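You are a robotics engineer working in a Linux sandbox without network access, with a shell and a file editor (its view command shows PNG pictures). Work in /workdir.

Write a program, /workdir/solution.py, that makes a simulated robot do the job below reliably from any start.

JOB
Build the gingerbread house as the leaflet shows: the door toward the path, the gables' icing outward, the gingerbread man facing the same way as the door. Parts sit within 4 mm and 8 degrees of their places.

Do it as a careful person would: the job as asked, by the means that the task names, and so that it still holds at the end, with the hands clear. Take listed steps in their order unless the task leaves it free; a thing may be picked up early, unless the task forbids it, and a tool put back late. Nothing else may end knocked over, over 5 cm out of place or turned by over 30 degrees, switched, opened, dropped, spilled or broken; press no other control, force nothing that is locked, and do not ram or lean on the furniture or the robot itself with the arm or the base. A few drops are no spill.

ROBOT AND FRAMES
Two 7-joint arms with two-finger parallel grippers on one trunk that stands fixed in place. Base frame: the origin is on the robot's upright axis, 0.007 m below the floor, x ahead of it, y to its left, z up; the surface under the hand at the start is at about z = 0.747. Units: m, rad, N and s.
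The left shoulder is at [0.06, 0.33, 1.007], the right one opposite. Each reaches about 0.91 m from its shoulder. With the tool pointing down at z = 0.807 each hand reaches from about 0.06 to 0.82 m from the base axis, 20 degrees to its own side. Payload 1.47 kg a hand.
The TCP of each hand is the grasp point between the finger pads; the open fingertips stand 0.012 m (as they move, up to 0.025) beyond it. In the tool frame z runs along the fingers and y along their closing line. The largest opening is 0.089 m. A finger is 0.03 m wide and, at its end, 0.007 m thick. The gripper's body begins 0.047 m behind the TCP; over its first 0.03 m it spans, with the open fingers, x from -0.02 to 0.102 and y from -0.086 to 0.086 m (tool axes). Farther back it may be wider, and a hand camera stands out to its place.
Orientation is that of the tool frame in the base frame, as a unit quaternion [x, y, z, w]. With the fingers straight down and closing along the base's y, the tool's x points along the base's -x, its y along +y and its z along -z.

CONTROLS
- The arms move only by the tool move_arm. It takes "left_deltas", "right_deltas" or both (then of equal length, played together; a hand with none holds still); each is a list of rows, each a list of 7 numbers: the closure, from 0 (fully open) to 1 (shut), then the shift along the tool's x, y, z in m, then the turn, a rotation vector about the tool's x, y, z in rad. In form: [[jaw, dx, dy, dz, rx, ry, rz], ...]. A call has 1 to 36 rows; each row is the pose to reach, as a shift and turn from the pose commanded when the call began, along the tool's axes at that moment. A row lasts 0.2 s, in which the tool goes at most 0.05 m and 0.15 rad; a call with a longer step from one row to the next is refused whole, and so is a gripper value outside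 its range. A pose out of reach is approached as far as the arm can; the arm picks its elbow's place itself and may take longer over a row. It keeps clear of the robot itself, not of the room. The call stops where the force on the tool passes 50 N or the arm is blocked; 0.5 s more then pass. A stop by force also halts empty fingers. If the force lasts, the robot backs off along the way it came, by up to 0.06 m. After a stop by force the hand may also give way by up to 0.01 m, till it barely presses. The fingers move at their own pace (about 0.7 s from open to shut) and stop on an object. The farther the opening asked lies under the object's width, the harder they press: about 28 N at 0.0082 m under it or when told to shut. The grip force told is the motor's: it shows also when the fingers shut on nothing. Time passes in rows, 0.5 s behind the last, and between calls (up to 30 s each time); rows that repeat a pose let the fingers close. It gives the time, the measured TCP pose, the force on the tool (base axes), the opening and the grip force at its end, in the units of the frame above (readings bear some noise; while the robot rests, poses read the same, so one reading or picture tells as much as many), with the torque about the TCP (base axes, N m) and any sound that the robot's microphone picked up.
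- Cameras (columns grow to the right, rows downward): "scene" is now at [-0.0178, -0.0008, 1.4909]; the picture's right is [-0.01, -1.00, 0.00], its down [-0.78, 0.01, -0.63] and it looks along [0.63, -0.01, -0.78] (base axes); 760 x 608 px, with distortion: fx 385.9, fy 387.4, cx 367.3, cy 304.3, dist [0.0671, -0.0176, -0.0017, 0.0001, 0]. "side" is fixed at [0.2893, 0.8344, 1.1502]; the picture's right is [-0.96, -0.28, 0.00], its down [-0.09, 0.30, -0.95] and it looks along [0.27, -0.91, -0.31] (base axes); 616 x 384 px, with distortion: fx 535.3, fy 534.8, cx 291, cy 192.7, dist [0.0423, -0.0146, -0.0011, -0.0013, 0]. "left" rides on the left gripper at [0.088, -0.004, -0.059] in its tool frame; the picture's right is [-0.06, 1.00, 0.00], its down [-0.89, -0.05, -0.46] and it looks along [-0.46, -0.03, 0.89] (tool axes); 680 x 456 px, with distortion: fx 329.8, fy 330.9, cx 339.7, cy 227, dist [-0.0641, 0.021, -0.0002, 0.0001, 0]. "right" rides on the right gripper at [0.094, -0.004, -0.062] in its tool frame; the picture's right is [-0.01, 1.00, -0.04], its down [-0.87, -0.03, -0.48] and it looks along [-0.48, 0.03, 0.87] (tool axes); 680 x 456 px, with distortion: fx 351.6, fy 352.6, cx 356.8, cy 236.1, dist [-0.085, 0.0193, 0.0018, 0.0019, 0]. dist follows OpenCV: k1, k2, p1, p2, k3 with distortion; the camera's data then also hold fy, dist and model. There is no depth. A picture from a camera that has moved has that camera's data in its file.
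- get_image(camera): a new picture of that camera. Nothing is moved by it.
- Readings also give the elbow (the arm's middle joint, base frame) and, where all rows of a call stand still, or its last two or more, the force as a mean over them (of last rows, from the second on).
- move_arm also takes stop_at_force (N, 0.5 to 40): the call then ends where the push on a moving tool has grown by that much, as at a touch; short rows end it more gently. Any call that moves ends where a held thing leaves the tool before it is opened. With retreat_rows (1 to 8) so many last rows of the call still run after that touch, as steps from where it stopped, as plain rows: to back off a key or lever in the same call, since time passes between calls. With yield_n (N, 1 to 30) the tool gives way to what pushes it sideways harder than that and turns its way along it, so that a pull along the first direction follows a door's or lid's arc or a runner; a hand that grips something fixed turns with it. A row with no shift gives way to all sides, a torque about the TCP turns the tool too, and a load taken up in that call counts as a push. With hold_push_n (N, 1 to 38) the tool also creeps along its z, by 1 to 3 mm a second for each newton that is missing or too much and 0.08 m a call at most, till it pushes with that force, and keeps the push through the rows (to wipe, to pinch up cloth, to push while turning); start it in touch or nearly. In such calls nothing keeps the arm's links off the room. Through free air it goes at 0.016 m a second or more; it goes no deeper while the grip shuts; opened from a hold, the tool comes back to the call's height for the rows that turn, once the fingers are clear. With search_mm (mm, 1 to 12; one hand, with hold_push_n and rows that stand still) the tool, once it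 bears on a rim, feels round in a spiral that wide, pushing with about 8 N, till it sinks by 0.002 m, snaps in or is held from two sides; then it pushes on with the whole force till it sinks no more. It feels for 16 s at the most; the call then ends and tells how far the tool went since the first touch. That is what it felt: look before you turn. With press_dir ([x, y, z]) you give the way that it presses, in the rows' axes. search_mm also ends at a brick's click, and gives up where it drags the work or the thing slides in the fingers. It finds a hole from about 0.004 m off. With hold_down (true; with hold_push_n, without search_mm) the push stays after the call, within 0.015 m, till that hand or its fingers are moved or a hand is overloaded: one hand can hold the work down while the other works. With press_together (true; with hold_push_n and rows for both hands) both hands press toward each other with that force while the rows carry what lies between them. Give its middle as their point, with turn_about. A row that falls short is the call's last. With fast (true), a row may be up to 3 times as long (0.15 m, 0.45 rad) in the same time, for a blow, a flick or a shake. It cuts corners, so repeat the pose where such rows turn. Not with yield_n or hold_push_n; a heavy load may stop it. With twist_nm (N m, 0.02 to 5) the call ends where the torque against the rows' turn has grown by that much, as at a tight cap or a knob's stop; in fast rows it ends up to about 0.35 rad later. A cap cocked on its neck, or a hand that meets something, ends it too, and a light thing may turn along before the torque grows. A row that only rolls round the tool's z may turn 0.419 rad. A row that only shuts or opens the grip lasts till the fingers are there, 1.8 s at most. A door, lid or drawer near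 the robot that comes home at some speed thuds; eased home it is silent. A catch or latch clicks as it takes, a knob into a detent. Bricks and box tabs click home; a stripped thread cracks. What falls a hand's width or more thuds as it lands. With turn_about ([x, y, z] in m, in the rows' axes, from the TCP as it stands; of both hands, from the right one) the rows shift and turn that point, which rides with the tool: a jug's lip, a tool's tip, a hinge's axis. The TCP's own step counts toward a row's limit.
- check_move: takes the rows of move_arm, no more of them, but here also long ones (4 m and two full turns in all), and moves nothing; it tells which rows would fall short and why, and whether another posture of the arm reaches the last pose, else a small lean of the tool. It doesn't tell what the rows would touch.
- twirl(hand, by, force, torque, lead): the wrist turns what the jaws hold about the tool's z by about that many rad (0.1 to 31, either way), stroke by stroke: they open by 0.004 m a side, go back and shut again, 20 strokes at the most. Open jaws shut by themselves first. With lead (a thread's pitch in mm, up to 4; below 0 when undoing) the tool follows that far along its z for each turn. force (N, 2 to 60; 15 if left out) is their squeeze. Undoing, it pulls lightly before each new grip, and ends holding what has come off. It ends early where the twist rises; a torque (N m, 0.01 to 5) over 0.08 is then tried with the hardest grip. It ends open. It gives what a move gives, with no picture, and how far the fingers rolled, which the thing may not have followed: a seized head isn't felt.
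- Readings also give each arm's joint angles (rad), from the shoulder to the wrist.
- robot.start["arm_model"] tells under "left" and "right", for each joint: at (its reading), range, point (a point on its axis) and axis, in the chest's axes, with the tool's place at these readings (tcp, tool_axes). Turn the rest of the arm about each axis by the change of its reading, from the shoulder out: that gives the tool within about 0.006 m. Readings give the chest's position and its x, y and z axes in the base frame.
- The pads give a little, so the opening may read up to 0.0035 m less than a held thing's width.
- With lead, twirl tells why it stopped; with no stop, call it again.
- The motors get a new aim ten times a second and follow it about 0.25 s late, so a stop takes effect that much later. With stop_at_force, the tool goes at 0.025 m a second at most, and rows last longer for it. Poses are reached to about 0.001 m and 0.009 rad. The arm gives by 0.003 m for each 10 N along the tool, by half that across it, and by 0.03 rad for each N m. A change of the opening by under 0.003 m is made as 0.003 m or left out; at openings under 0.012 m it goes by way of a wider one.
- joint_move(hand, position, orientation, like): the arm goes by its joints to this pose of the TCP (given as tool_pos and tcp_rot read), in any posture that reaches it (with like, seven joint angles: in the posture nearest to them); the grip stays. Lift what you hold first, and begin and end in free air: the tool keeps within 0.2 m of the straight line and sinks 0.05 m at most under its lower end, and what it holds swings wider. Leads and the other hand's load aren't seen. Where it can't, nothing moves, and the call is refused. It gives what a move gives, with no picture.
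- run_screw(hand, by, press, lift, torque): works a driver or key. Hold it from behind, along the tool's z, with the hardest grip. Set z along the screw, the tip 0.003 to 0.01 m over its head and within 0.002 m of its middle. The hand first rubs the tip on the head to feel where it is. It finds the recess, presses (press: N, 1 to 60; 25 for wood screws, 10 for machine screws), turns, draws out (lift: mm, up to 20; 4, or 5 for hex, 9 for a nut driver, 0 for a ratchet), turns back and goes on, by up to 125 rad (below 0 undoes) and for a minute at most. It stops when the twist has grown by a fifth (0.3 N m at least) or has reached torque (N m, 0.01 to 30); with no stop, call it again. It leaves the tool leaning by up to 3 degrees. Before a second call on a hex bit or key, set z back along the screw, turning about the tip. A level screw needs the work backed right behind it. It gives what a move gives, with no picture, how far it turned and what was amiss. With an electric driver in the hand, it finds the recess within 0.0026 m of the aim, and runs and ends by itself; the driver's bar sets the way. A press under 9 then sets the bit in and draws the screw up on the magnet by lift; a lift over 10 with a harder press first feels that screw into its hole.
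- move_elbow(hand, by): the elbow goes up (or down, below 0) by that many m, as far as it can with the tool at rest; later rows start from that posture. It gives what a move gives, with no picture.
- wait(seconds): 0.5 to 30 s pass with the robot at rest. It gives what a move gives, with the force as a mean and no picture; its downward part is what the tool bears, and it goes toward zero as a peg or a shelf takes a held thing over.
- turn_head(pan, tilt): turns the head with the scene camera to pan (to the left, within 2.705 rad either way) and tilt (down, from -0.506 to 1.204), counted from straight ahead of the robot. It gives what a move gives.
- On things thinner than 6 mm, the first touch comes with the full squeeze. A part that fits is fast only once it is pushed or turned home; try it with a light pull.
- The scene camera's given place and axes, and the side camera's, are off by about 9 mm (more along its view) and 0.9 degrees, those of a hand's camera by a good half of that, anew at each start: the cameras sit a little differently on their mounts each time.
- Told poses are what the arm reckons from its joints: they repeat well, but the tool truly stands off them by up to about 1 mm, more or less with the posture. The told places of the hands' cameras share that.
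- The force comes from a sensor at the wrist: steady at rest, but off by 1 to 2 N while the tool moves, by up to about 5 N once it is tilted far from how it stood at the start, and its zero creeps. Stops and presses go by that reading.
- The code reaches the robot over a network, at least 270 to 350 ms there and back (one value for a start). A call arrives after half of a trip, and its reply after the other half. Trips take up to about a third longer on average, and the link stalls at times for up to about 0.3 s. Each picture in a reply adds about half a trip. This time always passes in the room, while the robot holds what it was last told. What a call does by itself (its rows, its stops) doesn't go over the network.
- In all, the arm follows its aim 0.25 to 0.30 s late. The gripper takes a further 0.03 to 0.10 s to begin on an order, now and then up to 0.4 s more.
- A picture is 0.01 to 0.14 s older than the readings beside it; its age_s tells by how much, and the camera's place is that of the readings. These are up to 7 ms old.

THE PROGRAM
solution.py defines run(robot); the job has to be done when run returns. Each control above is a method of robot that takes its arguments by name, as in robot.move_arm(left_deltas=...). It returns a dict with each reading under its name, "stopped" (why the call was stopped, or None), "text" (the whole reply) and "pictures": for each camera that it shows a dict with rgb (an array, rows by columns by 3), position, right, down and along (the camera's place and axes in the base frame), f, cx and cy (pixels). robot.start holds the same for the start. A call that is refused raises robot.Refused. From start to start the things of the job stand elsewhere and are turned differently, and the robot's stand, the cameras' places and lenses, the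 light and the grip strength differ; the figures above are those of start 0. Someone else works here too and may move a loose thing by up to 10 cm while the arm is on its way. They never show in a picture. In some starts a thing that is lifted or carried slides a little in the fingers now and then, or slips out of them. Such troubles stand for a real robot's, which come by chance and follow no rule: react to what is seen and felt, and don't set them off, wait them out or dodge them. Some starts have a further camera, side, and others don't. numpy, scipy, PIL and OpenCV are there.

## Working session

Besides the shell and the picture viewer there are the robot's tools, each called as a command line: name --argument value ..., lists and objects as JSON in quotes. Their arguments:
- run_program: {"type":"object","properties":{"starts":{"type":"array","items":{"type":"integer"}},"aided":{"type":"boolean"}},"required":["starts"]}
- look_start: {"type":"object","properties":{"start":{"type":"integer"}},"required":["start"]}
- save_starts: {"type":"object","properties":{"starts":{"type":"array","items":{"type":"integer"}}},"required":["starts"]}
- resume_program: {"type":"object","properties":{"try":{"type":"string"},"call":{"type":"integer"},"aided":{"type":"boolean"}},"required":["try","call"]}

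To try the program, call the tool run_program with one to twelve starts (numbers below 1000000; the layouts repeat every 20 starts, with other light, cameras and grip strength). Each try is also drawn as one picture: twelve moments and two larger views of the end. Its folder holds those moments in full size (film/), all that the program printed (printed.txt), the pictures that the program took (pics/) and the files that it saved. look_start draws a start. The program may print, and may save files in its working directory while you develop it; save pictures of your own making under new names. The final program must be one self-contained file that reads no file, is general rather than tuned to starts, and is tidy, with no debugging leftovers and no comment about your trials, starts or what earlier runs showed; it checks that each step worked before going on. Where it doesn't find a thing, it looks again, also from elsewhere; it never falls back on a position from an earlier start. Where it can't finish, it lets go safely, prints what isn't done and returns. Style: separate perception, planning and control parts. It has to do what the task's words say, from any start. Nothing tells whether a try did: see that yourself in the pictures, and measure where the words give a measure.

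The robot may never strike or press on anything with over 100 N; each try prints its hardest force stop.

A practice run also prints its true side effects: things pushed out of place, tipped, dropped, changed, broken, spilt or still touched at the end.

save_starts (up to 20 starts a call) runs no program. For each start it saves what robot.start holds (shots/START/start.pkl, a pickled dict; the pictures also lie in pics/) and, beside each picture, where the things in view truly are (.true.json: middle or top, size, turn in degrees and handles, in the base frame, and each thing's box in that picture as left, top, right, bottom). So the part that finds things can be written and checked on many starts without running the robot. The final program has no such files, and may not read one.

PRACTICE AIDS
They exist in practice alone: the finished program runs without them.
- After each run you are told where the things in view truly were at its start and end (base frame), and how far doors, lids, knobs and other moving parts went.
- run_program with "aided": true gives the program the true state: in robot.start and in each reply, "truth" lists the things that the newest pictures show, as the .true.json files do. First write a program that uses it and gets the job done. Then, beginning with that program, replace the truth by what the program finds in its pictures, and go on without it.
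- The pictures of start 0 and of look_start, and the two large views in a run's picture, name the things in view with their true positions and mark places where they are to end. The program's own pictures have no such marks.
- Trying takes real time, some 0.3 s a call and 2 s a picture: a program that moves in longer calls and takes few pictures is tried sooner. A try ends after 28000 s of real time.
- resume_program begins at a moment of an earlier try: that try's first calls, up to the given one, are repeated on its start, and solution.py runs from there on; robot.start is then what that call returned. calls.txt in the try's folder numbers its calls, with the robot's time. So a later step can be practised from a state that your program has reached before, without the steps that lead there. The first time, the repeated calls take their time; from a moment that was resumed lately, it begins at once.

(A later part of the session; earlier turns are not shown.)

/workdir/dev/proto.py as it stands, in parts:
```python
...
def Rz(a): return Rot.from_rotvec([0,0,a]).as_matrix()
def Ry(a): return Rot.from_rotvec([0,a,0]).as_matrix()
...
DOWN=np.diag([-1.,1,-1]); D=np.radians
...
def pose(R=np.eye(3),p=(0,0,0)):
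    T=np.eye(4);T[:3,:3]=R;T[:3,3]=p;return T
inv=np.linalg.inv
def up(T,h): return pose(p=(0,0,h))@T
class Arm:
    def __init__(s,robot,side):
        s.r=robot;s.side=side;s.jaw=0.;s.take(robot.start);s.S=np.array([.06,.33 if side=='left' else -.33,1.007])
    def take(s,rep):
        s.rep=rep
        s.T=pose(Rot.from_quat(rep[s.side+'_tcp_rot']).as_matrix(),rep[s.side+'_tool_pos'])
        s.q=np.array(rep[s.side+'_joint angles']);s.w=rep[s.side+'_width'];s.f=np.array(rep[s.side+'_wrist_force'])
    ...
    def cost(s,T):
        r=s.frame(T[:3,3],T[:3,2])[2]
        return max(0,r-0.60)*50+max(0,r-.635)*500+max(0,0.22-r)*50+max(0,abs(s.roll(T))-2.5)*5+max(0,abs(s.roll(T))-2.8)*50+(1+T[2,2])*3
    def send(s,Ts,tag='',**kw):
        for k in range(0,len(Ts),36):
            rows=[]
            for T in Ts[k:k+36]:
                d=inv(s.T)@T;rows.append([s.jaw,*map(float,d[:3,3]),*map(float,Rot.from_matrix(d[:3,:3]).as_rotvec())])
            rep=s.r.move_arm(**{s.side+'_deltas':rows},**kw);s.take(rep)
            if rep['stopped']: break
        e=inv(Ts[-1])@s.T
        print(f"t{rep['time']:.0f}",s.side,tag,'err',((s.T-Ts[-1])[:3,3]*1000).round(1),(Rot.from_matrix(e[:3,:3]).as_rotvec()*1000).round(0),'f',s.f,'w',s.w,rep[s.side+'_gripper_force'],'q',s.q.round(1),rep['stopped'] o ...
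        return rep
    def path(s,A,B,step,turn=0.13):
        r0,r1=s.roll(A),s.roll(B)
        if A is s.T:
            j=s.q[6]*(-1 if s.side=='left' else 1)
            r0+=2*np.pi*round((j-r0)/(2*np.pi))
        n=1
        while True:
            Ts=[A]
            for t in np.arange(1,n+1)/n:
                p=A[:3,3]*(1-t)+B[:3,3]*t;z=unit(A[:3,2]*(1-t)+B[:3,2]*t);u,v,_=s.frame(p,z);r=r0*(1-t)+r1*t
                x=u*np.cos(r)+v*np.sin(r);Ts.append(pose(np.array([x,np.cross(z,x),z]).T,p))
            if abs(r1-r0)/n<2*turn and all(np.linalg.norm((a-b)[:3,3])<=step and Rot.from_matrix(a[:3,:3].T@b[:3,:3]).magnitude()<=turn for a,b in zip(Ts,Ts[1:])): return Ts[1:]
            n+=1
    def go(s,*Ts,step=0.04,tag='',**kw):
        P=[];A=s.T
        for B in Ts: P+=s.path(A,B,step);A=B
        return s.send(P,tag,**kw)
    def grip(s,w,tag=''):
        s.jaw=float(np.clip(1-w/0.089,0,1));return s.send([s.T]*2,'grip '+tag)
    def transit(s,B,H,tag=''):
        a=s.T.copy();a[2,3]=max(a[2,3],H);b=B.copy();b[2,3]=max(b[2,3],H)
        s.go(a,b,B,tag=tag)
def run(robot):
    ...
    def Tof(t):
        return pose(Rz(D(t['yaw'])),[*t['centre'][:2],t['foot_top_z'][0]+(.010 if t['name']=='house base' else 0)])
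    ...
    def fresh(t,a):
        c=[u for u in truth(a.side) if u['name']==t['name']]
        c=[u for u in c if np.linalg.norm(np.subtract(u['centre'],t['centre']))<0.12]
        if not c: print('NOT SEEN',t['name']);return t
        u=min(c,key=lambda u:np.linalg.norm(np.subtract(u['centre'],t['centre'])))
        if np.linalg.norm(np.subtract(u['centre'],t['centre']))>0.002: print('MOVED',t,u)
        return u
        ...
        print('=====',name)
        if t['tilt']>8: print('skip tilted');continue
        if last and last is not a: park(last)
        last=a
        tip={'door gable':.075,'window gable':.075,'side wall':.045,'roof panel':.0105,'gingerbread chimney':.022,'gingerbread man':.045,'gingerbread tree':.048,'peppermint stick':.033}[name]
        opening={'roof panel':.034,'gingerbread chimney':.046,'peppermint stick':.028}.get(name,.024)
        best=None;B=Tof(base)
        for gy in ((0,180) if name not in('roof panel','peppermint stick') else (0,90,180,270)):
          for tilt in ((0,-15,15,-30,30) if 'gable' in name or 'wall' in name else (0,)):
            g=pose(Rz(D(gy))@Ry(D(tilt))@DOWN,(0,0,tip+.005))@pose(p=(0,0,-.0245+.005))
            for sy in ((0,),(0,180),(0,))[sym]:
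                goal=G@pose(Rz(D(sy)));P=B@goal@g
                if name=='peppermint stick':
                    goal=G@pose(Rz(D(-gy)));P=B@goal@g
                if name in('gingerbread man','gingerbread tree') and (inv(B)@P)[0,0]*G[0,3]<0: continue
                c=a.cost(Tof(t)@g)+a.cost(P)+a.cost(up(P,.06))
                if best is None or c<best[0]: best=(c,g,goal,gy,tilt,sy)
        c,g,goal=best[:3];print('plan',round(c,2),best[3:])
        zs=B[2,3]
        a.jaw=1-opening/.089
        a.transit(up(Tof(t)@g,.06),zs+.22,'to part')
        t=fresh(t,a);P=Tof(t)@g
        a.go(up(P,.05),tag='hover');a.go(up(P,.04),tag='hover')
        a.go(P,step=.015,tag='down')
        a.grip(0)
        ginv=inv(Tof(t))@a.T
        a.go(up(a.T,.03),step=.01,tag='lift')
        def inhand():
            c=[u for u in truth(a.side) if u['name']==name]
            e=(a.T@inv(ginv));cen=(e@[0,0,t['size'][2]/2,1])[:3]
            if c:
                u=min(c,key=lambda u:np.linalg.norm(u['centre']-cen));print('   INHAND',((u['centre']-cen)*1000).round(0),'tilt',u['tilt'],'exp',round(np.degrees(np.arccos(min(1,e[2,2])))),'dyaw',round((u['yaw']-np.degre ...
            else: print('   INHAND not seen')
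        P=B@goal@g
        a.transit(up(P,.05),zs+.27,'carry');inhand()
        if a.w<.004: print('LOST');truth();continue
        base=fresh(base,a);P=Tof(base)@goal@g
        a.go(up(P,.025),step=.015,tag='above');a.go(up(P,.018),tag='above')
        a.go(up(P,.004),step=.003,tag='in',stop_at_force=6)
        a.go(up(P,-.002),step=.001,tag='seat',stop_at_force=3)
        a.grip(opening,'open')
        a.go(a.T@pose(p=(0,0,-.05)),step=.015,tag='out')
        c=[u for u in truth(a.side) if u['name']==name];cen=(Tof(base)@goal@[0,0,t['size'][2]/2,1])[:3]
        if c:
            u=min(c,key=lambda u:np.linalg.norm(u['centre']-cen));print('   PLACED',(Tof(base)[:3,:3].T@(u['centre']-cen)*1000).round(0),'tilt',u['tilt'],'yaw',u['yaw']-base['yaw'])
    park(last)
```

run_program --starts '[9]' --aided true

```text
start 9: the program ran to its end; ended at 346 s after 194 calls; force stops 0; side effects: none; picture: runs/005_start9/film.png
truly, at the start (base frame, m): house base middle [0.516, -0.011, 0.743], turned -94.0 degrees; door gable middle [0.467, 0.232, 0.793], turned 99.0 degrees; window gable middle [0.507, 0.231, 0.793], turned 90.0 degrees; side wall middle [0.356, 0.215, 0.774], turned 99.0 degrees; roof panel middle [0.417, -0.262, 0.754], turned 87.0 degrees; side wall middle [0.392, 0.212, 0.774], turned 102.0 degrees; roof panel middle [0.593, -0.267, 0.754], turned -110.0 degrees; gingerbread chimney middle [0.384, -0.346, 0.761], turned 111.0 degrees; gingerbread tree middle [0.31, 0.165, 0.777], turned 100.0 degrees; gingerbread man middle [0.297, 0.248, 0.774], turned -81.0 degrees; peppermint stick middle [0.48, -0.346, 0.768], turned 24.0 degrees; peppermint stick middle [0.559, -0.352, 0.768], turned 125.0 degrees; gingerbread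 board middle [0.417, 0.224, 0.741], turned -81.0 degrees; roof board middle [0.491, -0.287, 0.743], turned -84.0 degrees; gingerbread leaflet middle [0.773, 0.0, 0.864], turned -90.0 degrees
truly, at the end (base frame, m): house base middle [0.516, -0.011, 0.743], turned -94.0 degrees; door gable middle [0.49, -0.01, 0.793], turned -94.0 degrees; window gable middle [0.642, -0.019, 0.763], turned 86.0 degrees; side wall middle [0.55, 0.037, 0.775], turned 176.0 degrees; roof panel middle [0.557, -0.017, 0.771], turned 86.0 degrees; side wall middle [0.543, -0.054, 0.775], turned 176.0 degrees; roof panel middle [0.56, -0.121, 0.755], turned -86.0 degrees; gingerbread chimney middle [0.628, 0.023, 0.776], turned -41.0 degrees; gingerbread tree middle [0.493, 0.082, 0.778], turned -94.0 degrees; gingerbread man middle [0.472, -0.183, 0.761], turned 85.0 degrees; peppermint stick middle [0.447, 0.029, 0.769], turned 178.0 degrees; peppermint stick middle [0.443, -0.042, 0.769], turned -91.0 degrees; roof board middle [0.491, -0.287, 0.743], turned -84.0 degrees; gingerbread board middle [0.417, 0.224, 0.741], turned -81.0 degrees
n the row's line, as far along as the tool got 
t309 right grip open err [-0.2  0.4  0.2] [-0. -0.  0.] f [-0.5  0.5  0.5] w 0.0281 0.0 q [-1.9 -0.5  2.6  2.   0.3  0.8 -1. ]  
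t311 right out err [0.1 0.2 0.1] [-0. -0. -0.] f [0.  0.1 0.2] w 0.0281 0.0 q [-1.8 -0.4  2.5  2.   0.3  0.9 -0.9]  
   PLACED [1. 0. 1.] tilt 0 yaw 272.0
===== peppermint stick
plan 0.0 (0, 0, 0)
t317 right to part err [ 0.4 -0.1 -1.3] [ 4. -0. -4.] f [0.2 0.2 0.4] w 0.0281 0.1 q [-2.3 -0.4  2.1  2.1  0.5  0.9  0.6]  
t319 right hover err [0.9 0.  0. ] [-1. -6.  5.] f [-0.1  0.1  0.4] w 0.0281 0.1 q [-2.3 -0.4  2.2  2.1  0.5  0.9  0.6]  
t320 right hover err [0.  0.1 0.4] [-1.  7. -4.] f [0.1 0.2 0.1] w 0.0281 0.0 q [-2.3 -0.4  2.2  2.1  0.5  0.8  0.6]  
t321 right down err [-0.2  0.2 -0.4] [ 2. -1.  3.] f [-0.3  0.1  0. ] w 0.0281 0.2 q [-2.4 -0.5  2.3  2.1  0.6  0.8  0.5]  
t323 right grip  err [ 0.   0.1 -0.1] [ 2. -1.  0.] f [-0.1  0.1  0.1] w 0.0108 28.4 q [-2.4 -0.5  2.3  2.1  0.6  0.8  0.5]  
t325 right lift err [-0.1 -0.3  0.3] [ 0.  0. -0.] f [-0.3  0.2  0. ] w 0.0108 27.8 q [-2.3 -0.5  2.2  2.1  0.5  0.8  0.6]  
t331 right carry err [-0.1 -0.4 -0.1] [-1. -1. -3.] f [0.2 0.  0.1] w 0.0108 27.8 q [-1.7 -0.3  2.3  2.2  0.3  0.8 -1.1]  
   INHAND [-1.  1.  0.] tilt 0 exp 0 dyaw 0
t334 right above err [-0.5 -0.  -0.3] [-1. -1. -3.] f [0.1 0.  0.3] w 0.0108 28.3 q [-1.7 -0.3  2.4  2.2  0.3  0.7 -1.1]  
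t334 right above err [ 0.4 -0.   0. ] [ 7. -2.  5.] f [-0.1  0.1  0.2] w 0.0108 28.7 q [-1.8 -0.4  2.4  2.2  0.4  0.7 -1.1]  
t336 right in err [ 0.2 -0.8  7.3] [0. 3. 5.] f [-0.1 -2.1  1.8] w 0.0108 27.9 q [-1.8 -0.4  2.4  2.2  0.4  0.7 -1.1] stopped in row 5 (right hand): the force on the tool changed by as much as was asked; the commanded pose now lies on the row's line, as far along as the tool got 
t338 right seat err [-0.3 -0.2 14. ] [-4. -4. -2.] f [ 0.  -0.8  0.4] w 0.0108 27.9 q [-1.8 -0.4  2.4  2.2  0.4  0.7 -1.1] stopped in row 4 (right hand): the force on the tool changed by as much as was asked; the commanded pose now lies on the row's line, as far along as the tool got 
t339 right grip open err [-0.1  0.5 -0.3] [0. 8. 0.] f [-0.3  0.2  0.3] w 0.0276 0.1 q [-1.8 -0.4  2.4  2.2  0.4  0.7 -1.1]  
t341 right out err [-0.3  0.4 -0.5] [ 1.  1. -1.] f [0.1 0.  0. ] w 0.0276 0.0 q [-1.7 -0.2  2.3  2.2  0.3  0.8 -1. ]  
   PLACED [0. 1. 1.] tilt 0 yaw 3.0
t346 right park err [-0.7  0.8  1.6] [-2.  1.  3.] f [0.  0.1 0.1] w 0.0276 0.1 q [-2.1  1.1  2.3  2.2 -0.7  1.7 -1.7]
```

```bash
cd /workdir; sed 's/stopped in row \([0-9]*\).*/STOP\1/; s/ q \[[^]]*\]//' runs/005_start9/printed.txt | head -68 | cut -c1-140
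```

```text
t3 left park err [-0.2  0.4  0.1] [-2. -1. -0.] f [ 0.3  0.1 -0.1] w 0.0888 0.0  
t6 right park err [-0.4 -0.4 -0.5] [ 2. -1. -3.] f [0.  0.3 0.1] w 0.0888 0.0  
===== door gable
plan 0.0 (0, 0, 0)
t10 left to part err [ 0.8 -0.7  0.3] [-0.  6.  1.] f [0.  0.1 0.1] w 0.024 0.1  
t12 left hover err [-0.7  0.  -0.3] [ 2. -4.  1.] f [0.5 0.3 0. ] w 0.024 0.1  
t13 left hover err [0.7 0.7 0.4] [ 2. -1.  1.] f [0.2 0.3 0. ] w 0.024 0.0  
t14 left down err [-0.2 -0.4 -0.4] [-2.  1. -4.] f [0.1 0.1 0.2] w 0.024 0.1  
t16 left grip  err [-0.2  0.3  0. ] [ 0. -0.  0.] f [0.5 0.  0.2] w 0.0072 27.9  
t18 left lift err [-0.3 -0.2  0.4] [-0.  0.  0.] f [ 0.5 -0.1 -0.5] w 0.0072 28.0  
t25 left carry err [ 0.5 -1.2  0.5] [-3.  0.  2.] f [ 0.3  0.3 -0.1] w 0.0072 27.6  
   INHAND [-0. -0. -4.] tilt 0 exp 0 dyaw 0
t27 left above err [-0.2  0.7 -0.5] [-1.  1.  2.] f [ 0.3  0.1 -0.5] w 0.0072 28.0  
t28 left above err [ 0.3 -0.3  0.9] [ 6. -0. -5.] f [ 0.1  0.1 -0.1] w 0.0072 27.5  
t30 left in err [-0.1  0.2  0.1] [-1.  4.  4.] f [0.  0.5 0.8] w 0.0072 27.6  
t31 left seat err [-0.   0.1  6.1] [-1.  4.  2.] f [ 0.  -0.1  0.5] w 0.0072 27.8 STOP3
t32 left grip open err [0.  0.1 0. ] [-0. -8. -0.] f [0.2 0.4 0.2] w 0.0244 0.0  
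t34 left out err [-0.9 -0.1 -0.4] [ 0. -0.  0.] f [0.1 0.5 0. ] w 0.0244 0.1  
   PLACED [ 0. -0.  1.] tilt 0 yaw 0.0
===== window gable
plan 0.0 (0, 0, 0)
t41 left to part err [0.1 0.7 0.9] [ 1.  1. -3.] f [0.2 0.2 0.3] w 0.0244 0.0  
t43 left hover err [-0.6 -0.8 -0.4] [ 1.  1. -3.] f [0.6 0.  0.4] w 0.0244 0.1  
t44 left hover err [-0.3  0.2 -0.2] [ 1. -7.  6.] f [0.4 0.1 0.1] w 0.0244 0.0  
t45 left down err [ 0.2 -0.1  0.2] [-8.  3. -3.] f [0.2 0.5 0.1] w 0.0244 0.2  
t47 left grip  err [-0.1  0.  -0.2] [ 0. -0.  0.] f [0.6 0.3 0.1] w 0.0067 28.4  
t48 left lift err [-0.2 -0.1  0.1] [ 0. -3. -0.] f [ 0.3  0.2 -0.4] w 0.0067 28.0  
t52 left carry err [ 0.6 -0.2  2.3] [ 3.  3. -2.] f [ 0.6  0.2 -0.2] w 0.0067 27.7  
   INHAND [ 0.  1. -3.] tilt 0 exp 1 dyaw 0
t54 left above err [-0.8  0.8 -1.3] [ 1.  1. -2.] f [ 0.3 -0.1 -0.4] w 0.0067 28.1  
t56 left above err [ 0.2 -0.5  0.2] [1. 1. 7.] f [ 0.2  0.1 -0.4] w 0.0067 27.6  
t57 left in err [-0.3 -0.1 -0.2] [ 0.  3. -2.] f [-0.4  0.5 -0.6] w 0.0067 28.5  
t59 left seat err [ 0.1 -0.1  4.5] [ 0.  0. -2.] f [0.2 0.  0.4] w 0.0067 28.2 STOP5
t60 left grip open err [ 0.   0.8 -0.2] [-2. -7. -0.] f [0.2 0.2 0.4] w 0.024 0.1  
t62 left out err [ 0.  -0.5  0.8] [ 3. -0.  1.] f [0.1 0.3 0. ] w 0.024 0.0  
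   PLACED [-1.  0.  1.] tilt 0 yaw 180.0
===== side wall
plan 0.0 (0, 0, 180)
t66 left to part err [-0.2  0.7 -0.9] [-5.  4.  1.] f [0.1 0.3 0.3] w 0.024 0.1  
t68 left hover err [-0.4 -0.4  0.4] [ 0. -3.  1.] f [0.3 0.2 0.4] w 0.024 0.0  
t69 left hover err [ 0.8 -0.4  0. ] [ 0. -3.  1.] f [0.4 0.4 0.3] w 0.024 0.1  
t70 left down err [ 0.  -0.5 -0.6] [ 0.  0. -4.] f [0.3 0.3 0.4] w 0.024 0.0  
t72 left grip  err [-0.2  0.4  0.9] [ 0.  0. -2.] f [0.  0.7 0.2] w 0.0076 28.0  
t73 left lift err [ 0.5  0.1 -0.5] [0. 0. 0.] f [-0.1  0.4 -0.2] w 0.0076 28.2  
t78 left carry err [-0.8  0.5  0.8] [-8.  4.  2.] f [ 0.3  0.4 -0.1] w 0.0076 28.1  
   INHAND [ 1. -0.  1.] tilt 0 exp 1 dyaw 0
t80 left above err [ 0.5 -0.1  0.7] [2. 2. 0.] f [ 0.5  0.3 -0.1] w 0.0076 27.9  
t81 left above err [-0.7 -0.  -0.1] [ 2. -0.  0.] f [0.2 0.6 0. ] w 0.0076 28.3  
t83 left in err [-0.1 -0.6 -0.3] [ 4. -2.  0.] f [ 0.1 -0.1 -0.2] w 0.0076 28.3  
t85 left seat err [ 0.4 -0.6  5. ] [ 2. -0.  0.] f [ 0.6 -0.1  0.5] w 0.0076 27.9 STOP4
t86 left grip open err [0. 0. 0.] [-0. -2.  0.] f [0.5 0.5 0.1] w 0.0244 0.1  
t88 left out err [-0.6  0.5  0.1] [ 0.  2. -0.] f [0.1 0.2 0.2] w 0.0244 0.1  
   PLACED [1. 1. 0.] tilt 0 yaw 270.0
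===== side wall
plan 0.0 (0, 0, 180)
t92 left to part err [-0.5  0.3 -0.4] [-4.  1.  4.] f [0.7 0.4 0. ] w 0.0244 0.0  
t94 left hover err [ 0.1 -0.2  0.4] [-2.  4. -6.] f [0.5 0.5 0.4] w 0.0244 0.1  
t95 left hover err [ 0.3 -0.3  0.3] [ 1. -6.  1.] f [0.4 0.5 0.2] w 0.0244 0.0  
t96 left down err [ 0.4 -0.1 -0.3] [4. 5. 1.] f [0.2 0.4 0.4] w 0.0244 0.0  
t98 left grip  err [ 0.   0.3 -0.1] [-0.  0. -0.] f [0.3 0.5 0.3] w 0.0072 27.5  
t99 left lift err [-0.1 -0.1 -0.4] [ 1.  2. -0.] f [ 0.3  0.8 -0.3] w 0.0067 27.6  
t105 left carry err [ 1.2  0.5 -0.7] [ 4. -6. -6.] f [ 0.1  0.4 -0.3] w 0.0067 27.8  
   INHAND [0. 1. 0.] tilt 1 exp 1 dyaw 0
t107 left above err [-0.9 -0.7  0.2] [2. 4. 4.] f [0.3 0.7 0.4] w 0.0067 27.7  
t108 left above err [ 1.3  0.1 -0.5] [-4. -2. -2.] f [ 0.1  0.3 -0.3] w 0.0067 27.8  
t110 left in err [-0.7 -0.1 -0.3] [-2. -4.  0.] f [ 0.1  0.8 -0.4] w 0.0067 28.0  
t112 left seat err [0.3 0.1 1.2] [0. 6. 0.] f [1.  1.  2.2] w 0.0067 28.3  
t113 left grip open err [ 0.1 -0.3 -0.9] [0. 0. 0.] f [0.  0.5 0.4] w 0.024 0.2  
```

View /workdir/runs/005_start9/film.png

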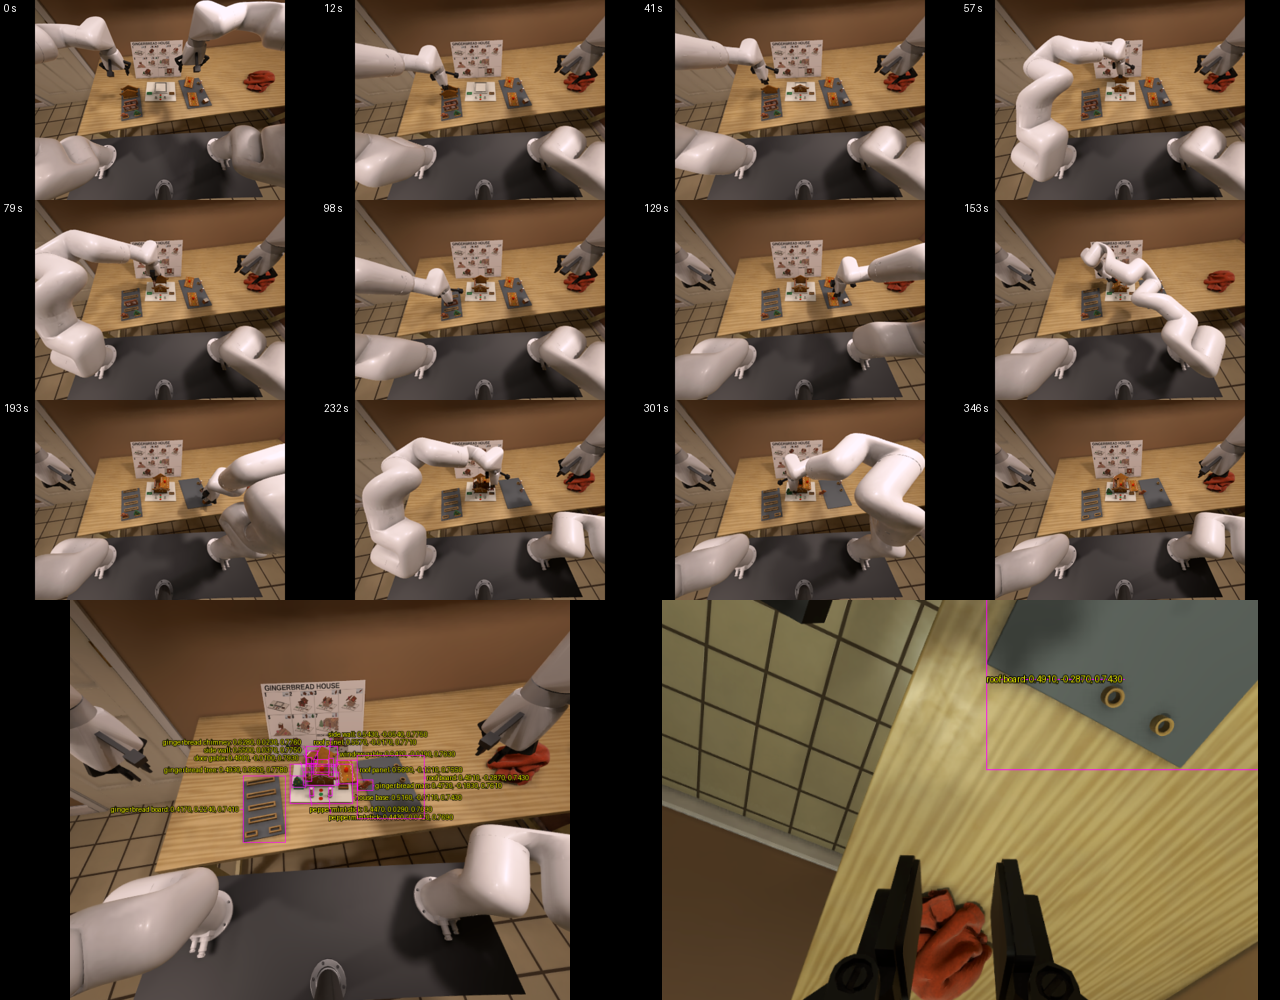

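```bash
cd /workdir; sed 's/stopped in row \([0-9]*\).*/STOP\1/' runs/005_start9/printed.txt | sed -n 69,150p | grep -v "hover\|lift" | cut -c1-170; ls runs/005_start9/pics | grep png | tr '\n' ' '
```

```text
t115 left out err [-0.2  0.2  0.1] [-0.  0.  0.] f [ 0.6  0.3 -0.2] w 0.024 0.0 q [ 0.5  0.6  0.2  1.5 -0.2  1.   0.7]  
   PLACED [-0.  1.  0.] tilt 0 yaw 270.0
===== roof panel
t121 left park err [ 0.8 -0.1  1.2] [-5.  1. -0.] f [0.1 0.3 0.4] w 0.024 0.1 q [ 0.1 -0.6 -0.4  2.3 -0.2  1.4 -2.3]  
plan 25.77 (0, 0, 0)
t129 right to part err [-0.4  0.7  0.8] [-3.  0. -0.] f [0.2 0.3 0.4] w 0.034 0.1 q [-0.1 -0.1  0.3  2.6  0.1  0.7  1.8]  
t133 right down err [ 0.6 -0.4 -0.4] [-3.  0. -0.] f [0.1 0.1 0.3] w 0.034 0.0 q [-0.1  0.1  0.3  2.6 -0.   0.4  1.8]  
t135 right grip  err [-0.2  0.   0.1] [ 3. -0. -0.] f [-0.4  0.2  1.5] w 0.018 28.3 q [-0.1  0.1  0.3  2.6 -0.   0.4  1.8]  
t140 right carry err [-14.5 -30.6 108.1] [  3. -62. -27.] f [ 0.3  0.1 -0.8] w 0.0175 27.9 q [ 0.7  1.   0.4  0.5 -0.7  2.1  2.3]  
   INHAND [ 0. -2. -3.] tilt 31 exp 31 dyaw 0
t144 right above err [-2.2 -3.3  6.5] [  3. -10.  -7.] f [ 0.2 -0.3 -0.6] w 0.0175 28.1 q [ 0.8  1.3  0.2  0.3 -0.6  2.   2.4]  
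t146 right above err [-1.5 -1.5 -0.7] [ 4. -2.  1.] f [ 0.  -0.3 -0.4] w 0.0175 28.4 q [ 0.8  1.2  0.   0.4 -0.4  2.   2.4]  
t147 right in err [-1.6 -1.5 13.3] [ 4. -2.  1.] f [-0.2 -0.1 -0.4] w 0.0175 28.1 q [ 0.8  1.2  0.   0.4 -0.4  2.   2.4]  
t151 right seat err [-0.6  0.2  6.2] [ 3. -2.  2.] f [0.3 0.1 0.5] w 0.0175 28.0 q [ 0.8  1.3 -0.   0.4 -0.4  1.9  2.4] STOP17
t153 right grip open err [ 0.2 -1.  -0.1] [-3.  0. -1.] f [ 0.2 -0.1  0.3] w 0.0343 0.0 q [ 0.8  1.3 -0.   0.4 -0.4  1.9  2.4]  
t154 right out err [ -1.9 -28.5 -40.9] [-0. -0. -0.] f [ 0.2 -0.2  0.5] w 0.0343 0.0 q [ 0.8  1.3 -0.   0.4 -0.4  1.9  2.4]  
   PLACED [ 0. -1. -0.] tilt 35 yaw 180.0
===== roof panel
plan 1.09 (0, 0, 0)
t156 right to part err [-43.8 302.3  36.7] [-860.  127. 2740.] f [0.1 0.  0.5] w 0.0343 0.1 q [ 0.8  1.2 -0.2  0.4 -0.3  1.9  2.3]  
t165 right down err [ 0.8 -0.4  0.3] [ 1. -2. -1.] f [0.1 0.2 0.2] w 0.0336 0.0 q [-0.3  0.6  0.5  2.  -0.4  0.7 -0.8]  
t166 right grip  err [-0.2  0.1  0.1] [-0. -0.  0.] f [0.3 0.  0.5] w 0.018 28.2 q [-0.3  0.6  0.5  2.  -0.4  0.7 -0.8]  
t172 right carry err [0.2 0.2 0.2] [-7.  2. -2.] f [-0.5  0.1 -0.1] w 0.0175 28.4 q [-0.4  0.3  0.8  2.1  0.6  0.6 -1.6]  
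   INHAND [ 1.  0. -0.] tilt 35 exp 35 dyaw 0
t174 right above err [-0.   0.3 -0.4] [-1.  3.  4.] f [-0.1  0.2 -0.4] w 0.0175 27.9 q [-0.4  0.4  0.8  2.1  0.5  0.6 -1.6]  
t175 right above err [ 0.1 -0.7  1. ] [ 4. -0. -3.] f [-0.2  0.5 -0.6] w 0.0175 27.9 q [-0.4  0.4  0.8  2.1  0.5  0.6 -1.6]  
t177 right in err [ 0.3 -0.1 -0.2] [-1. -0.  4.] f [-0.6 -0.2  1.7] w 0.0175 27.8 q [-0.4  0.4  0.8  2.1  0.5  0.5 -1.6]  
t179 right seat err [ 0.4 -0.   0.5] [-1. -0.  4.] f [-0.3  0.7  2.3] w 0.0175 28.1 q [-0.4  0.4  0.8  2.1  0.5  0.5 -1.6]  
t180 right grip open err [-0.4  0.1 -1. ] [ 4. -1. -8.] f [-0.4  0.3  0.2] w 0.0336 0.1 q [-0.4  0.4  0.8  2.1  0.5  0.5 -1.6]  
t182 right out err [-0.3 -0.1  0.1] [-3. -0.  0.] f [-0.4  0.4 -0.1] w 0.0336 0.1 q [-0.5  0.3  0.8  2.1  0.6  0.7 -1.7]  
   PLACED [ -3.  -2. -13.] tilt 1 yaw 0.0
===== gingerbread chimney
plan 0.0 (0, 0, 0)
t189 right to part err [-0.4  0.2  0.2] [-5. -4.  4.] f [-0.5 -0.3  0. ] w 0.0456 0.2 q [-1.1 -0.5  1.1  2.7  0.6  0.9  0.7]  
t193 right down err [ 0.2  0.2 -0.7] [-5.  3. -1.] f [-0.1  0.1  0.3] w 0.0456 0.1 q [-1.3 -0.3  1.4  2.7  0.6  0.6  0.7]  
t195 right grip  err [ 0.  -0.9  0.1] [ 2. -1. -0.] f [-0.1  0.1  0.4] w 0.0236 27.7 q [-1.3 -0.3  1.4  2.7  0.6  0.6  0.7]  
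t203 right carry err [-0.2  1.2 -0.8] [-0. -3. -0.] f [-0.3  0.1  0.4] w 0.0236 27.8 q [-0.2  0.7  1.1  1.6 -0.6  1.3 -0.5]  
   INHAND [-0. -0. -1.] tilt 1 exp 0 dyaw 0
t206 right above err [-0.2 -0.9 -0.9] [3. 3. 2.] f [-0.1  0.  -0.5] w 0.0236 27.9 q [-0.2  0.7  1.1  1.6 -0.6  1.2 -0.5]  
t206 right above err [-0.   0.6  0.3] [3. 3. 2.] f [-0.1  0.   0. ] w 0.0236 28.0 q [-0.2  0.7  1.1  1.6 -0.6  1.2 -0.5]  
t208 right in err [ 0.1 -0.8 -0.4] [-6. -3. -3.] f [-0.2  0.1  0.1] w 0.0236 28.1 q [-0.2  0.7  1.   1.6 -0.7  1.2 -0.5]  
t210 right seat err [ 0.2 -0.   0. ] [ 4. -2. -5.] f [-0.1 -0.1  0. ] w 0.0236 28.8 q [-0.2  0.7  1.   1.6 -0.7  1.2 -0.5]  
t212 right grip open err [ 0.  -0.1  0.2] [-0.  0. -0.] f [-0.1 -0.1  0.2] w 0.0456 0.1 q [-0.2  0.7  1.   1.6 -0.7  1.2 -0.5]  
t214 right out err [-0.6  0.6  0. ] [-0. -0.  0.] f [-0.2  0.   0.1] w 0.0456 0.0 q [-0.2  0.7  1.1  1.6 -0.6  1.3 -0.6]  
   PLACED [-31.  12. -57.] tilt 39 yaw 0.0
===== gingerbread man
t218 right park err [-1.3  0.2 -0.4] [-2.  1.  3.] f [-0.2  0.2  0.3] w 0.0456 0.0 q [-2.   1.2  2.3  2.2 -0.8  1.8 -1.6]  
plan 1.92 (180, 0, 0)
t221 left to part err [-0.6 -0.4 -0.3] [-3. -0. -1.] f [0.2 0.8 0.3] w 0.024 0.0 q [ 0.1 -0.7  0.2  2.9  0.2  0.9 -1.2]  
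t225 left down err [ 0.1 -0.3  0.1] [ 0.  0. -0.] f [0.1 0.5 0.2] w 0.024 0.0 q [ 0.1 -0.5  0.3  3.   0.2  0.6 -1.2]  
t226 left grip  err [0.  0.1 0.1] [0. 0. 0.] f [0.1 0.6 0.1] w 0.0072 27.6 q [ 0.1 -0.5  0.3  3.   0.2  0.6 -1.2]  
t232 left carry err [ 0.1 -0.5 -0.7] [-0. -3. -0.] f [0.3 0.9 0.5] w 0.0067 28.0 q [ 0.4  0.6  0.5  1.6 -0.3  1.  -0.6]  
   INHAND [ 0.  1. -1.] tilt 1 exp 0 dyaw 0
t235 left above err [-0.6 -2.6  5.3] [ 3. -0.  2.] f [-0.9 -1.6  8. ] w 0.0067 27.7 q [ 0.4  0.6  0.5  1.6 -0.3  1.  -0.6]  
t236 left above err [-0.6 -6.5  8.2] [9. 8. 5.] f [-3.  -6.4 17.6] w 0.0072 27.8 q [ 0.4  0.6  0.5  1.6 -0.3  1.  -0.6]  
t237 left in err [-1.  -7.2 19. ] [ 9. 17.  8.] f [0.  0.6 1.1] w 0.0067 28.0 q [ 0.4  0.6  0.5  1.6 -0.3  0.9 -0.6] STOP5
t239 left seat err [-0.7 -7.6 24.8] [ 6. 17.  5.] f [-0.1  0.5  0.6] w 0.0067 28.2 q [ 0.4  0.6  0.5  1.6 -0.3  0.9 -0.6] STOP5
t241 left grip open err [0.  0.1 0.1] [0. 0. 0.] f [0.  0.8 0.4] w 0.024 0.0 q [ 0.4  0.6  0.5  1.6 -0.3  0.9 -0.6]  
t242 left out err [-0.3  0.6  0.6] [-0.  0. -0.] f [0.1 0.7 0.3] w 0.024 0.1 q [ 0.4  0.6  0.5  1.6 -0.3  1.1 -0.7]  
   PLACED [ 83.  -2. -14.] tilt 147 yaw 179.0
===== gingerbread tree
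plan 0.0 (0, 0, 0)
t246 left to part err [-0.7 -0.4 -0.1] [ 0. -3. -2.] f [-0.5  0.2  0.2] w 0.024 0.0 q [ 0.2 -0.5  0.4  2.8  0.2  0.9 -1. ]  
t250 left down err [-0.2  0.4  0.3] [-2.  7.  0.] f [0.1 0.8 0.3] w 0.024 0.1 q [ 0.2 -0.3  0.4  2.8  0.2  0.6 -1. ]  
t252 left grip  err [ 0.  -0.1  0.1] [3. 0. 0.] f [0.1 0.5 0.4] w 0.0076 27.5 q [ 0.2 -0.3  0.4  2.8  0.2  0.6 -1. ]  
t260 left carry err [-0.2 -0.8 -0.7] [-0. -3.  5.] f [ 0.  -0.1  0.5] w 0.0076 27.8 q [-0.3  0.3  0.8  2.1 -0.3  0.9  2.2]  
   INHAND [-0. -0.  0.] tilt 1 exp 1 dyaw 0
000_left.png 000_right.png 000_scene.png 000_side.png 004_scene.png 006_left.png 016_left.png 017_left.png 025_left.png 028_left.png 037_left.png 038_left.png 046_left.png 049_left.png 058_left.png 060_left.png 068_left.png 071_left.png 080_left.png 081_left.png 089_left.png 094_right.png 102_right.png 103_right.png 112_right.png 114_right.png 123_right.png 124_right.png 132_right.png 134_right.png 143_right.png 144_right.png 151_right.png 155_left.png 163_left.png 164_left.png 171_left.png 174_left.png 182_left.png 183_left.png 190_left.png 194_right.png 202_right.png 203_right.png 210_right.png 213_right.png 220_right.png 221_right.png 229_right.png 
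```

```bash
cd /workdir; python3 - <<'E'
s=open('dev/proto.py').read()
s=s.replace("s.jaw=0.;s.take(robot.start);","s.jaw=0.;s.take(robot.start);s.C=s.T.copy();s.log=[];")
s=s.replace("d=inv(s.T)@T;rows","d=inv(s.C)@T;rows")
s=s.replace("""s.take(rep)
            if rep['stopped']: break""","""s.take(rep)
            s.C=Ts[k:k+36][-1].copy()
            if rep['stopped'] or np.linalg.norm((s.C-s.T)[:3,3])>.004:
                s.C=s.T.copy()
                if not rep['stopped']: print(rep['text'])
            else: s.log.append((tag,s.C.copy(),s.T.copy(),s.q))
            if rep['stopped']: break""")
s=s.replace("if A is s.T:","if A is s.C:").replace("P=[];A=s.T","P=[];A=s.C").replace("s.send([s.T]*2","s.send([s.C]*2").replace("a=s.T.copy();a[2,3]","a=s.C.copy();a[2,3]")
s=s.replace("a.go(up(a.T,.03)","a.go(up(a.C,.03)").replace("a.go(a.T@pose(p=(0,0,-.05))","a.go(a.C@pose(p=(0,0,-.05))")
s=s.replace("else (0,)):\n","else (-35,-18,0,18,35) if name=='roof panel' and gy%180==0 else (0,)):\n")
s=s.replace("""            for sy in ((0,)""","""            if name=='roof panel' and tilt:
                g=pose(Rz(D(gy)),(0,0,tip))@pose(p=(-np.sign(tilt)*-.004,0,0))@pose(Ry(D(tilt))@DOWN)@pose(p=(np.sign(tilt)*.015,0,-.0245))
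            for sy in ((0,)""")
s=s.replace("+a.cost(up(P,.06))","+a.cost(up(P,.06))+a.cost(P@pose(p=(0,0,-.05)))")
s=s.replace("""        a.go(up(a.C,.03),step=.01,tag='lift')
""","""        a.go(up(a.C,.03),step=.01,tag='lift')
""")
s=s.replace("""        P=B@goal@g
        a.transit(up(P,.05),zs+.27,'carry');inhand()""","""        P=B@goal@g
        inhand()
        a.transit(up(P,.05),zs+.24,'carry');inhand()""")
s=s.replace("a.go(up(P,.05),tag='hover');a.go(up(P,.04),tag='hover')","a.go(up(P,.04),tag='hover');t=fresh(t,a);P=Tof(t)@g;a.go(up(P,.039),tag='hover')")
s=s.replace("a.go(up(P,.025),step=.015,tag='above');a.go(up(P,.018),tag='above')","a.go(up(P,.022),step=.015,tag='above',stop_at_force=8)")
s=s.replace("a.go(up(P,-.002),step=.001,tag='seat',stop_at_force=3)","a.go(up(P,-.002),step=.001,tag='seat',stop_at_force=3) if not a.rep['stopped'] else None")
s+="    pickle.dump({k:a.log for k,a in A.items()},open('log.pkl','wb'))\n"
open('dev/proto.py','w').write(s)
E
python3 - <<'E'
import sys;sys.path.insert(0,'/workdir/dev')
from proto import *
for tilt in (-35,35):
    g=pose(Rz(0),(0,0,.0105))@pose(p=(-np.sign(tilt)*-.004,0,0))@pose(Ry(D(tilt))@DOWN)@pose(p=(np.sign(tilt)*.015,0,-.0245))
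    print(tilt,[(g@[x,0,.0245,1])[:3].round(4) for x in(-.015,.015)],g[:3,3].round(4))
E
cp dev/proto.py solution.py
```

```text
-35 [array([0.0206, 0.    , 0.0277]), array([-0.004 ,  0.    ,  0.0105])] [-0.0058  0.      0.0392]
35 [array([0.004 , 0.    , 0.0105]), array([-0.0206,  0.    ,  0.0277])] [0.0058 0.     0.0392]
```

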